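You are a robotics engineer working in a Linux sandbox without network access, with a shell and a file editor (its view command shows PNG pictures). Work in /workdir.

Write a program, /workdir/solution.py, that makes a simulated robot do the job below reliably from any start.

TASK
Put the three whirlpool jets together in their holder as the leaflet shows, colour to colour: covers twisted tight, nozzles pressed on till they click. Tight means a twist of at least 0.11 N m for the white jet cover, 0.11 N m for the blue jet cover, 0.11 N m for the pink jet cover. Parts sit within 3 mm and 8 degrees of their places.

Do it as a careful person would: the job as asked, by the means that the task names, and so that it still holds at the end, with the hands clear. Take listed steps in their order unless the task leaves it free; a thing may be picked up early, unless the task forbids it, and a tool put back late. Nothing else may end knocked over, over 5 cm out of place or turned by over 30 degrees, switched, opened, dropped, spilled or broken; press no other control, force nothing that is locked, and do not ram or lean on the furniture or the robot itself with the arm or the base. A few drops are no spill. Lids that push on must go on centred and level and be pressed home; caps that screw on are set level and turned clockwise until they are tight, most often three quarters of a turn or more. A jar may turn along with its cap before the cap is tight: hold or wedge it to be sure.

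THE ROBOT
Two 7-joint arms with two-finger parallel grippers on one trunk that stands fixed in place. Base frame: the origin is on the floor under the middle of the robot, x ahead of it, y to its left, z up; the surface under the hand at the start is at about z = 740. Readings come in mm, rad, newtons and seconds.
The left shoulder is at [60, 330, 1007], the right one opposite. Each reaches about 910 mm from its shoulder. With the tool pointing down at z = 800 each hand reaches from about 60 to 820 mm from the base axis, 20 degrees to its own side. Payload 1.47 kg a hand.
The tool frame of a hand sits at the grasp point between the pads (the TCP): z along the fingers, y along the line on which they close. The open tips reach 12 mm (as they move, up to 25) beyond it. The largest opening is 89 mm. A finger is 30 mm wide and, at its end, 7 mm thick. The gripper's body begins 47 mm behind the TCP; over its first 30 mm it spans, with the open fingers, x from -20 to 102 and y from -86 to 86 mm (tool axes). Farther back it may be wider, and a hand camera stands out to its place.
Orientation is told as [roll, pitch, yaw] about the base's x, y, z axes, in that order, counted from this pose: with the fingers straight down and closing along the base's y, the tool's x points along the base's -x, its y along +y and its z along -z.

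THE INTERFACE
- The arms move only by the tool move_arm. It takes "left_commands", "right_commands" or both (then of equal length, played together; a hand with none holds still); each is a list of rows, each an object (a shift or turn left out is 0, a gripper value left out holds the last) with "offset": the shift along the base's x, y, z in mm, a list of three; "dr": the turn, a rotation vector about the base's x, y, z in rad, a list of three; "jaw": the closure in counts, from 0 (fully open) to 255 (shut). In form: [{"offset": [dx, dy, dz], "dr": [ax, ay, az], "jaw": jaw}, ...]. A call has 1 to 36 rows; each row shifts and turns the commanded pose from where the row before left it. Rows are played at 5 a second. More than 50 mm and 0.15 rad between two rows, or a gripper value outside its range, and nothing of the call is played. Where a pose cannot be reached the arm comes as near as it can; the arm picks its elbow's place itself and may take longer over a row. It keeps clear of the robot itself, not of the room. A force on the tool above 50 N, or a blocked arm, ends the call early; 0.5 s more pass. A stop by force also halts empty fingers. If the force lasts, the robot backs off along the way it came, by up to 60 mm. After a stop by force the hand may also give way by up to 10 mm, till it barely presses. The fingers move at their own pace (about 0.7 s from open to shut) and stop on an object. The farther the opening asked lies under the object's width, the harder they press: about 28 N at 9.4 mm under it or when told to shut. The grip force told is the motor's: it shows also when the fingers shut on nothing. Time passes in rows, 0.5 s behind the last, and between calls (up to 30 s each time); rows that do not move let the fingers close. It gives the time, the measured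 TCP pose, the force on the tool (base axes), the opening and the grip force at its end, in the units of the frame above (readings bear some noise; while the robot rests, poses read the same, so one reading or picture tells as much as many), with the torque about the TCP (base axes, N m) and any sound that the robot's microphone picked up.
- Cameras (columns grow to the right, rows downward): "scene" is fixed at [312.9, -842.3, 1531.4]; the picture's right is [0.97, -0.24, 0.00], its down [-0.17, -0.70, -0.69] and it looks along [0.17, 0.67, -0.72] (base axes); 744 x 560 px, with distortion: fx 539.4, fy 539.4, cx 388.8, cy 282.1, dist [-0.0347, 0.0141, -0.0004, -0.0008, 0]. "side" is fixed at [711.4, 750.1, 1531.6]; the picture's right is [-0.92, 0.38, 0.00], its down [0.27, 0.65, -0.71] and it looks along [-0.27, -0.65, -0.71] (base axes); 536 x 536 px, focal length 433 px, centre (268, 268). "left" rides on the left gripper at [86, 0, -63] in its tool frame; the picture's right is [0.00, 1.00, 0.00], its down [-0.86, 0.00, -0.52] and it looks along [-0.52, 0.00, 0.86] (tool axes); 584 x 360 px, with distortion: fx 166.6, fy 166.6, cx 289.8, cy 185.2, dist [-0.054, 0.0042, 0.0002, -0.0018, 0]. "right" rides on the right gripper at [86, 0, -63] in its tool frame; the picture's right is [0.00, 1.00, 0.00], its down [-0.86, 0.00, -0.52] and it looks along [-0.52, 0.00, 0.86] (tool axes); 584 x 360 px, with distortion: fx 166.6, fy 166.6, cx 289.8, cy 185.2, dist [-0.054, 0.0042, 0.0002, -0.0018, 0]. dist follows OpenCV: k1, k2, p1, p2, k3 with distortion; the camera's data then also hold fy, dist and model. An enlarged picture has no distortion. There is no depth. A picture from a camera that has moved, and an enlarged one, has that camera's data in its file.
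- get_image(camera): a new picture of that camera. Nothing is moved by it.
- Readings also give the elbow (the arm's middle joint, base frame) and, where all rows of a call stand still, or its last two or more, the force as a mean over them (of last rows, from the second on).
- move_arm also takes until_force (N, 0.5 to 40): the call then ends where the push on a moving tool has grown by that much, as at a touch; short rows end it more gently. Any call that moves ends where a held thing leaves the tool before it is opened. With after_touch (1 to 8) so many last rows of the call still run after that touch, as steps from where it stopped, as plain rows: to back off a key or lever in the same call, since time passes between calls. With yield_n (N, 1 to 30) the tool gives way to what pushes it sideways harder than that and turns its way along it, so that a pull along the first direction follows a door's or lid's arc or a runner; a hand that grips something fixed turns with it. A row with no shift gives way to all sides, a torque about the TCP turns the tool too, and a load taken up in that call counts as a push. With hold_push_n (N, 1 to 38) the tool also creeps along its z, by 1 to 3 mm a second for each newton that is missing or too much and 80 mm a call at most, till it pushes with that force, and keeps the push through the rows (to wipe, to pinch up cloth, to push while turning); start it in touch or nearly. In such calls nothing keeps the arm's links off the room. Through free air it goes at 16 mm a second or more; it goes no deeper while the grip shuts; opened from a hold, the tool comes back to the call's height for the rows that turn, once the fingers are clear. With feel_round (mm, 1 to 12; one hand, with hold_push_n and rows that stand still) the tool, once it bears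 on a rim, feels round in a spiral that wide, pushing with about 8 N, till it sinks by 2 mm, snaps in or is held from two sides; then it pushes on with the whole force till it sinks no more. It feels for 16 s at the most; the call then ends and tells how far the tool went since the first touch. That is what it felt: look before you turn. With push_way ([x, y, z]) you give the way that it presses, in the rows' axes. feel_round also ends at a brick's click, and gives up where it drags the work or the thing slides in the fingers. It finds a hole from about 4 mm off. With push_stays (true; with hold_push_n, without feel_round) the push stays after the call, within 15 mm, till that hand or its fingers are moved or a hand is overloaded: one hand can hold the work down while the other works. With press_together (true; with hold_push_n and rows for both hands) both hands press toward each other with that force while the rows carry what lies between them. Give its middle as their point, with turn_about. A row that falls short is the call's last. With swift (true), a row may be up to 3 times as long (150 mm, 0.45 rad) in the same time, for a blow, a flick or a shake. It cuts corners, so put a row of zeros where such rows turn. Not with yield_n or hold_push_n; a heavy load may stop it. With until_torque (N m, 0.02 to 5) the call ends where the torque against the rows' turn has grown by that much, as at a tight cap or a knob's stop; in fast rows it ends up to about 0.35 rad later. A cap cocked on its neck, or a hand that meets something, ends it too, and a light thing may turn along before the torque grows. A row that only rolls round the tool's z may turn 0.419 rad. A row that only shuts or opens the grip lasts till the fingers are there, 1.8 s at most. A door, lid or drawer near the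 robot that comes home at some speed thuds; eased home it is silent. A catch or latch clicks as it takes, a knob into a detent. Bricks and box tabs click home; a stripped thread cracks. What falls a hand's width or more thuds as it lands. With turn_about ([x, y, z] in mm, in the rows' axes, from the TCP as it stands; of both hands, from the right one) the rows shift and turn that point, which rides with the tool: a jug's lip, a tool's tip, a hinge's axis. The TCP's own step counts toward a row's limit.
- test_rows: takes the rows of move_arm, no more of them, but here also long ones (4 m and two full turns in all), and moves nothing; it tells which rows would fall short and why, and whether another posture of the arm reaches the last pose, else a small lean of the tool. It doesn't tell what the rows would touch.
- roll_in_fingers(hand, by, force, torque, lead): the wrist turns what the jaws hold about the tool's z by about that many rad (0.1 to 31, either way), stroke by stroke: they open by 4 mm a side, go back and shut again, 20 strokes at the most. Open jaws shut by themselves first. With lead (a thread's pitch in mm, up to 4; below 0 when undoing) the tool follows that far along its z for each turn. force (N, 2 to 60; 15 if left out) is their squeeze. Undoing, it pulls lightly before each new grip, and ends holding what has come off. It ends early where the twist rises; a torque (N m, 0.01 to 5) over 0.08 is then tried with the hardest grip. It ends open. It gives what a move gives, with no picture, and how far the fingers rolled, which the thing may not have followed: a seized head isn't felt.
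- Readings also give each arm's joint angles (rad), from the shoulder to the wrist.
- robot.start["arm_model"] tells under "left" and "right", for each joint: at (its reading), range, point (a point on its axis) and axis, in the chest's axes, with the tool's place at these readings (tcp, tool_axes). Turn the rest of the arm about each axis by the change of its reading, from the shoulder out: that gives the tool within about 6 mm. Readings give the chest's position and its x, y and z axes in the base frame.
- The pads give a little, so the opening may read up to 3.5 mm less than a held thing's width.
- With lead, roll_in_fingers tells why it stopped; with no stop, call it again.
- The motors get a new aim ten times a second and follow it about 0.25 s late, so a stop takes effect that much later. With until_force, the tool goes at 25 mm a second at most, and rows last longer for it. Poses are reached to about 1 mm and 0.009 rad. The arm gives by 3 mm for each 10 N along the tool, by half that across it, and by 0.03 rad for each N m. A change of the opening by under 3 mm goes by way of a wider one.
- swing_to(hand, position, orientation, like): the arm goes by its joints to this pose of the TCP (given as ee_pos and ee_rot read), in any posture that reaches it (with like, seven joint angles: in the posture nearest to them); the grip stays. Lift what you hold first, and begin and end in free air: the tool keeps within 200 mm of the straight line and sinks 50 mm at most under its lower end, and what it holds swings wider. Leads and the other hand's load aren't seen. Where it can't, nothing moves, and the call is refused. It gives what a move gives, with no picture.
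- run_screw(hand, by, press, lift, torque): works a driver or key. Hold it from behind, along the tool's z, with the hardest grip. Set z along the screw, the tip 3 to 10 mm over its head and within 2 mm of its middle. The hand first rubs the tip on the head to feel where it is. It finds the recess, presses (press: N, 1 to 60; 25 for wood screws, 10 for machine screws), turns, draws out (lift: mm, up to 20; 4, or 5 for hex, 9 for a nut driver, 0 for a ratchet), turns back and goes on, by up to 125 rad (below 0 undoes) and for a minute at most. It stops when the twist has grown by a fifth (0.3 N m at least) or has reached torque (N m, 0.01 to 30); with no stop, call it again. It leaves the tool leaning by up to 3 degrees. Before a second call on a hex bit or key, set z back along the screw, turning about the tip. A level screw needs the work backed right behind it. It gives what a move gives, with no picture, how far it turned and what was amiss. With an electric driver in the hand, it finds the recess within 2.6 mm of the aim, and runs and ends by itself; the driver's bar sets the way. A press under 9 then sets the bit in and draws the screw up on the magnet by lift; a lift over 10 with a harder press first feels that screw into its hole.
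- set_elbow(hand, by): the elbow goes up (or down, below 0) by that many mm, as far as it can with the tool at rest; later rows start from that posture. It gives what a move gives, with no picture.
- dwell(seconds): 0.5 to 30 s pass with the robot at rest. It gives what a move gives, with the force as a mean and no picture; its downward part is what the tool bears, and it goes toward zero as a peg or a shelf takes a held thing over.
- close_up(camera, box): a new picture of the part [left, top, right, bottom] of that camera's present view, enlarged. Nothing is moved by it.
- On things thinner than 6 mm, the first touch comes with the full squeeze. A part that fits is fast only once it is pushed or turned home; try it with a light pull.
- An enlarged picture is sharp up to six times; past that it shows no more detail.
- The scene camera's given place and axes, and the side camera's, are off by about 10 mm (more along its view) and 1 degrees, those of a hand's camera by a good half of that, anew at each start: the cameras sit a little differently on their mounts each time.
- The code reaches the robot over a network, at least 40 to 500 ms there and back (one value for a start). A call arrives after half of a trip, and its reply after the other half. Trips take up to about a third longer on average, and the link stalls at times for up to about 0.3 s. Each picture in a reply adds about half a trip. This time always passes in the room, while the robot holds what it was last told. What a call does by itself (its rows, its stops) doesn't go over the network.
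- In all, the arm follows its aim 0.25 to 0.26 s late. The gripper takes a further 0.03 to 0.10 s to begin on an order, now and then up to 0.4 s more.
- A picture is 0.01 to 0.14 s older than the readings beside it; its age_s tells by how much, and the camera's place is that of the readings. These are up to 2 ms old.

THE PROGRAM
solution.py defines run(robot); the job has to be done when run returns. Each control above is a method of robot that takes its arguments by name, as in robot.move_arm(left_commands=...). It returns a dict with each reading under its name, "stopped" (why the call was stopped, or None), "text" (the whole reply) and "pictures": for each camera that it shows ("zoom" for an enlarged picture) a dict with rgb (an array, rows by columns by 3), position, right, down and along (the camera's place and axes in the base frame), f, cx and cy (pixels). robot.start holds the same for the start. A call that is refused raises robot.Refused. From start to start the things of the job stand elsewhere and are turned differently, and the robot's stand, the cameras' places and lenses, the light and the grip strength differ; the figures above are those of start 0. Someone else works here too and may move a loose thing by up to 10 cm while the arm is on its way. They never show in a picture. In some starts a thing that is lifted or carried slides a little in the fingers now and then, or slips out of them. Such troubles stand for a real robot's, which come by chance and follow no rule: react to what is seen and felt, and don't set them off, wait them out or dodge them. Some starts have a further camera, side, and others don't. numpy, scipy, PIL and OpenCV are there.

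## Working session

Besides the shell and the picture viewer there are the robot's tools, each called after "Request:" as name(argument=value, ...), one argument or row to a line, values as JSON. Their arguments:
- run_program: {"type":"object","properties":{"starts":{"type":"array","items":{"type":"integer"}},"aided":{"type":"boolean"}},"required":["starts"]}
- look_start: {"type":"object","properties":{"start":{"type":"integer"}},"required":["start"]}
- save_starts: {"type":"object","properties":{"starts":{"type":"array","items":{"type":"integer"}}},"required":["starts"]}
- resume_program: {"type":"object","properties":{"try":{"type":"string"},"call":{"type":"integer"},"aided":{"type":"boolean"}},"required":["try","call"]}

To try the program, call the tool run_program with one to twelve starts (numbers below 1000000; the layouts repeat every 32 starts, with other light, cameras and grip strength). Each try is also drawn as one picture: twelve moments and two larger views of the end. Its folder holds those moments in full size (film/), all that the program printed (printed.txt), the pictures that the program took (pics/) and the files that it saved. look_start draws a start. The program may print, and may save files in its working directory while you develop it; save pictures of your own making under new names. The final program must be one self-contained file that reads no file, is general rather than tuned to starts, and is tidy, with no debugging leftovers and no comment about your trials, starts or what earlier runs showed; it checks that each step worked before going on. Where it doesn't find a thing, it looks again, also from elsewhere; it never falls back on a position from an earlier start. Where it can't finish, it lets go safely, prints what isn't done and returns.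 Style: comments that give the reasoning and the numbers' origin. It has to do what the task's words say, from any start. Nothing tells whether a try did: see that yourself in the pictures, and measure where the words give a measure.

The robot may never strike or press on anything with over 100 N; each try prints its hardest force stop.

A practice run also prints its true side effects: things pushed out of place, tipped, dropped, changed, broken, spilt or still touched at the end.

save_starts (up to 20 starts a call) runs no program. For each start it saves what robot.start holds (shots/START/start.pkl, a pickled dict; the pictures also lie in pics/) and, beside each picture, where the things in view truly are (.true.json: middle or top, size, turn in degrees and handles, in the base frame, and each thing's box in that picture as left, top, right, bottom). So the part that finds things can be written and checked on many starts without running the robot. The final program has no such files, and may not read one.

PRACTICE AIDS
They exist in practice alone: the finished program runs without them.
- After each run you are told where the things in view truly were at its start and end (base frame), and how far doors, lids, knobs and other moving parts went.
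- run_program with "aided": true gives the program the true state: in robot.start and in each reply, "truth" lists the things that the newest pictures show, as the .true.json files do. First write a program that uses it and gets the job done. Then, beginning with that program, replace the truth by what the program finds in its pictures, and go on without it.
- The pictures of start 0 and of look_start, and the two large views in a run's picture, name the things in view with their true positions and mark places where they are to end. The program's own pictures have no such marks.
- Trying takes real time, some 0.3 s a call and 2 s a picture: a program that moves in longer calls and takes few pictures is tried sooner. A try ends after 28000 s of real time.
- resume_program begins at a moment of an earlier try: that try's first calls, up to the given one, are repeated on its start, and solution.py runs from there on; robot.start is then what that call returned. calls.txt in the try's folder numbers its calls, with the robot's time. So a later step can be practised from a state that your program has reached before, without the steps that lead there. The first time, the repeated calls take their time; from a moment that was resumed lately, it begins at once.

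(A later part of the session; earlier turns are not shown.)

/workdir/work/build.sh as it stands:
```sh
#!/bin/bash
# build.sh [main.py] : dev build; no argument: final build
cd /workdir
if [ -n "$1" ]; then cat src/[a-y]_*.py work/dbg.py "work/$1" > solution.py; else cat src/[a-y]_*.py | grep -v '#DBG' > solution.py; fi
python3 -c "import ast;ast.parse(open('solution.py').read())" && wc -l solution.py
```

```bash
cd /workdir && cat work/m14.py && bash work/build.sh m14.py && python3 work/lint.py; tail -5 solution.py
```

```text
# drops small parts on the open table from a tilted, moving hand
_approach=Job.approach; _DROPPED=set(); _RNG=[]
def _dropping(self,seat):
    arm=self.arm
    if not _RNG:
        st=self.link.robot.start; _RNG.append(np.random.default_rng(int(abs(st['left_ee_pos'][0]*10)+abs(st['right_ee_pos'][1]*10))+_SEED))
    rng=_RNG[0]
    if seat not in _DROPPED:
        _DROPPED.add(seat)
        if rng.random()<_P[seat.shape.name]:
            for _ in range(500):
                spot=np.array([rng.uniform(380,760),arm.side*rng.uniform(-80,400),TABLE])
                R=tool_axes(arm.bearing(spot)+arm.side*np.clip(arm.winding,.8,5.4),rng.choice([-.3,.3,0]))
                if holder_distance(arm.holder,spot)>45 and arm.reaches(Pose(spot+60*UP,R)) and arm.reaches(Pose(spot+[60,0,60],R)): break
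            a=rng.uniform(0,7)
            A=Pose(at_height(spot-level(a,60),TABLE),R); B=Pose(at_height(spot+level(a,40),TABLE),R); z=max(self.safe_height(A,B),TABLE+rng.uniform(45,85))
            self.travel(Pose(at_height(A.p,z),R))
            rows=[{'offset':level(a,25).tolist()} for _ in range(4)]; rows[1]['jaw']=jaw_counts(arm.gap+14)
            arm.play(rows); arm.aim=arm.pose
            dbg('DROP',seat.shape.name,spot); print('test drop',seat.shape.name,spot.round())
            raise Trouble('test drop')
    return _approach(self,seat)
Job.approach=_dropping
_SEED=0; _P=dict(housing=0,bush=.35,impeller=.2,cover=0,nozzle=.9)
_run=run
def run(robot):
    try: _run(robot)
    finally: _save(robot)
2307 solution.py
unused import time
_SEED=0; _P=dict(housing=0,bush=.35,impeller=.2,cover=0,nozzle=.9)
_run=run
def run(robot):
    try: _run(robot)
    finally: _save(robot)
```

Request:
run_program(
  starts=[98,106],
)

```text
start 98: the program ran to its end; ended at 1533 s after 1001 calls; force stops 0; side effects: none; picture: runs/030_start98/film.png
truly, at the start (base frame, mm): white jet housing middle [693.0, 377.0, 756.0], turned 51.0 degrees; ceramic bush middle [478.0, -15.0, 744.0], turned 96.0 degrees; impeller middle [862.0, 238.0, 752.0], turned -12.0 degrees; blue jet housing middle [470.0, 241.0, 756.0], turned -135.0 degrees; ceramic bush middle [567.0, 213.0, 744.0], turned -142.0 degrees; impeller middle [792.0, -152.0, 752.0], turned -14.0 degrees; pink jet housing middle [711.0, 190.0, 756.0], turned 179.0 degrees; ceramic bush middle [720.0, -97.0, 744.0], turned -78.0 degrees; impeller middle [732.0, -6.0, 752.0], turned 126.0 degrees; white jet cover middle [775.0, -394.0, 756.0], turned -44.0 degrees; white nozzle middle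 [763.0, -90.0, 749.0], turned 129.0 degrees; white nozzle middle [725.0, -176.0, 749.0], turned -24.0 degrees; blue jet cover middle [505.0, -533.0, 756.0], turned 27.0 degrees; blue nozzle middle [682.0, -168.0, 749.0], turned 25.0 degrees; blue nozzle middle [772.0, -278.0, 749.0], turned 53.0 degrees; pink jet cover middle [432.0, -204.0, 756.0], turned -103.0 degrees
truly, at the end (base frame, mm): white jet housing middle [595.0, 74.0, 764.0], turned -90.0 degrees; ceramic bush middle [411.0, 314.0, 747.0], turned 34.0 degrees; impeller middle [862.0, 238.0, 752.0], turned -12.0 degrees; blue jet housing middle [596.0, -51.0, 764.0], turned -90.0 degrees; ceramic bush middle [600.0, 74.0, 756.0], turned -162.0 degrees; impeller middle [792.0, -152.0, 752.0], turned -14.0 degrees; pink jet housing middle [596.0, -175.0, 764.0], turned -89.0 degrees; ceramic bush middle [399.0, -206.0, 756.0], turned -116.0 degrees; impeller middle [732.0, -6.0, 752.0], turned 126.0 degrees; white jet cover middle [775.0, -394.0, 756.0], turned -44.0 degrees; white nozzle middle [763.0, -90.0, 749.0], turned 129.0 degrees; white nozzle middle [725.0, -176.0, 749.0], turned -24.0 degrees; blue jet cover middle [505.0, -533.0, 756.0], turned 27.0 degrees; blue nozzle middle [682.0, -168.0, 749.0], turned 25.0 degrees; blue nozzle middle [772.0, -278.0, 749.0], turned 53.0 degrees; pink jet cover middle [432.0, -204.0, 756.0], turned -103.0 degrees
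255 s: the housing has shifted in the fingers.
test drop bush [393. 307. 740.]
392 s: test drop.
test drop bush [ 396. -241.  740.]
507 s: test drop.
Not done: no bush was found that a hand can take. Not in place: bush of jet 1, bush of jet 2, impeller of jet 3, impeller of jet 1, impeller of jet 2, cover of jet 3, cover of jet 1, cover of jet 2, nozzle of jet 3, nozzle of jet 3, nozzle of jet 1, nozzle of jet 1, nozzle of jet 2, nozzle of jet 2.

start 106: the program ran to its end; ended at 2623 s after 1417 calls; force stops 0; side effects: none; picture: runs/030_start106/film.png
truly, at the start (base frame, mm): white jet housing middle [376.0, 357.0, 756.0], turned -66.0 degrees; ceramic bush middle [674.0, -115.0, 744.0], turned -161.0 degrees; impeller middle [782.0, 244.0, 752.0], turned 10.0 degrees; blue jet housing middle [502.0, 207.0, 756.0], turned 54.0 degrees; ceramic bush middle [759.0, -255.0, 744.0], turned -151.0 degrees; impeller middle [736.0, -28.0, 752.0], turned 97.0 degrees; pink jet housing middle [650.0, 269.0, 756.0], turned 14.0 degrees; ceramic bush middle [410.0, -9.0, 744.0], turned -72.0 degrees; impeller middle [722.0, 101.0, 752.0], turned -170.0 degrees; white jet cover middle [662.0, -369.0, 756.0], turned 38.0 degrees; white nozzle middle [448.0, -343.0, 749.0], turned 141.0 degrees; white nozzle middle [415.0, -88.0, 749.0], turned -4.0 degrees; blue jet cover middle [601.0, -570.0, 756.0], turned 47.0 degrees; blue nozzle middle [421.0, -135.0, 749.0], turned 150.0 degrees; blue nozzle middle [437.0, -239.0, 749.0], turned -76.0 degrees; pink jet cover middle [333.0, -472.0, 756.0], turned 101.0 degrees
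truly, at the end (base frame, mm): white jet housing middle [546.0, 25.0, 764.0], turned -90.0 degrees; ceramic bush middle [551.0, -225.0, 756.0], turned -162.0 degrees; impeller middle [551.0, -100.0, 772.0], turned 50.0 degrees; blue jet housing middle [546.0, -100.0, 764.0], turned -90.0 degrees; ceramic bush middle [551.0, -100.0, 756.0], turned -151.0 degrees; impeller middle [550.0, -225.0, 772.0], turned 118.0 degrees; pink jet housing middle [546.0, -225.0, 764.0], turned -91.0 degrees; ceramic bush middle [551.0, 25.0, 756.0], turned -53.0 degrees; impeller middle [551.0, 25.0, 772.0], turned -171.0 degrees; white jet cover middle [551.0, 25.0, 784.0], turned -90.0 degrees; white nozzle middle [551.0, -9.0, 789.0], turned 106.0 degrees; white nozzle middle [551.0, 59.0, 789.0], turned -115.0 degrees; blue jet cover middle [551.0, -100.0, 784.0], turned 90.0 degrees; blue nozzle middle [421.0, -135.0, 749.0], turned 150.0 degrees; blue nozzle middle [437.0, -239.0, 749.0], turned -76.0 degrees; pink jet cover middle [551.0, -225.0, 784.0], turned 90.0 degrees
test drop bush [ 411. -134.  740.]
513 s: test drop.
test drop impeller [492. 296. 740.]
758 s: test drop.
test drop nozzle [ 642. -338.  740.]
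1002 s: test drop.
test drop nozzle [ 702. -391.  740.]
1087 s: test drop.
test drop nozzle [ 433. -379.  740.]
1412 s: test drop.
test drop nozzle [ 409. -167.  740.]
1649 s: test drop.
Not done: no nozzle was found that a hand can take. Not in place: nozzle of jet 1, nozzle of jet 2, nozzle of jet 2.
```

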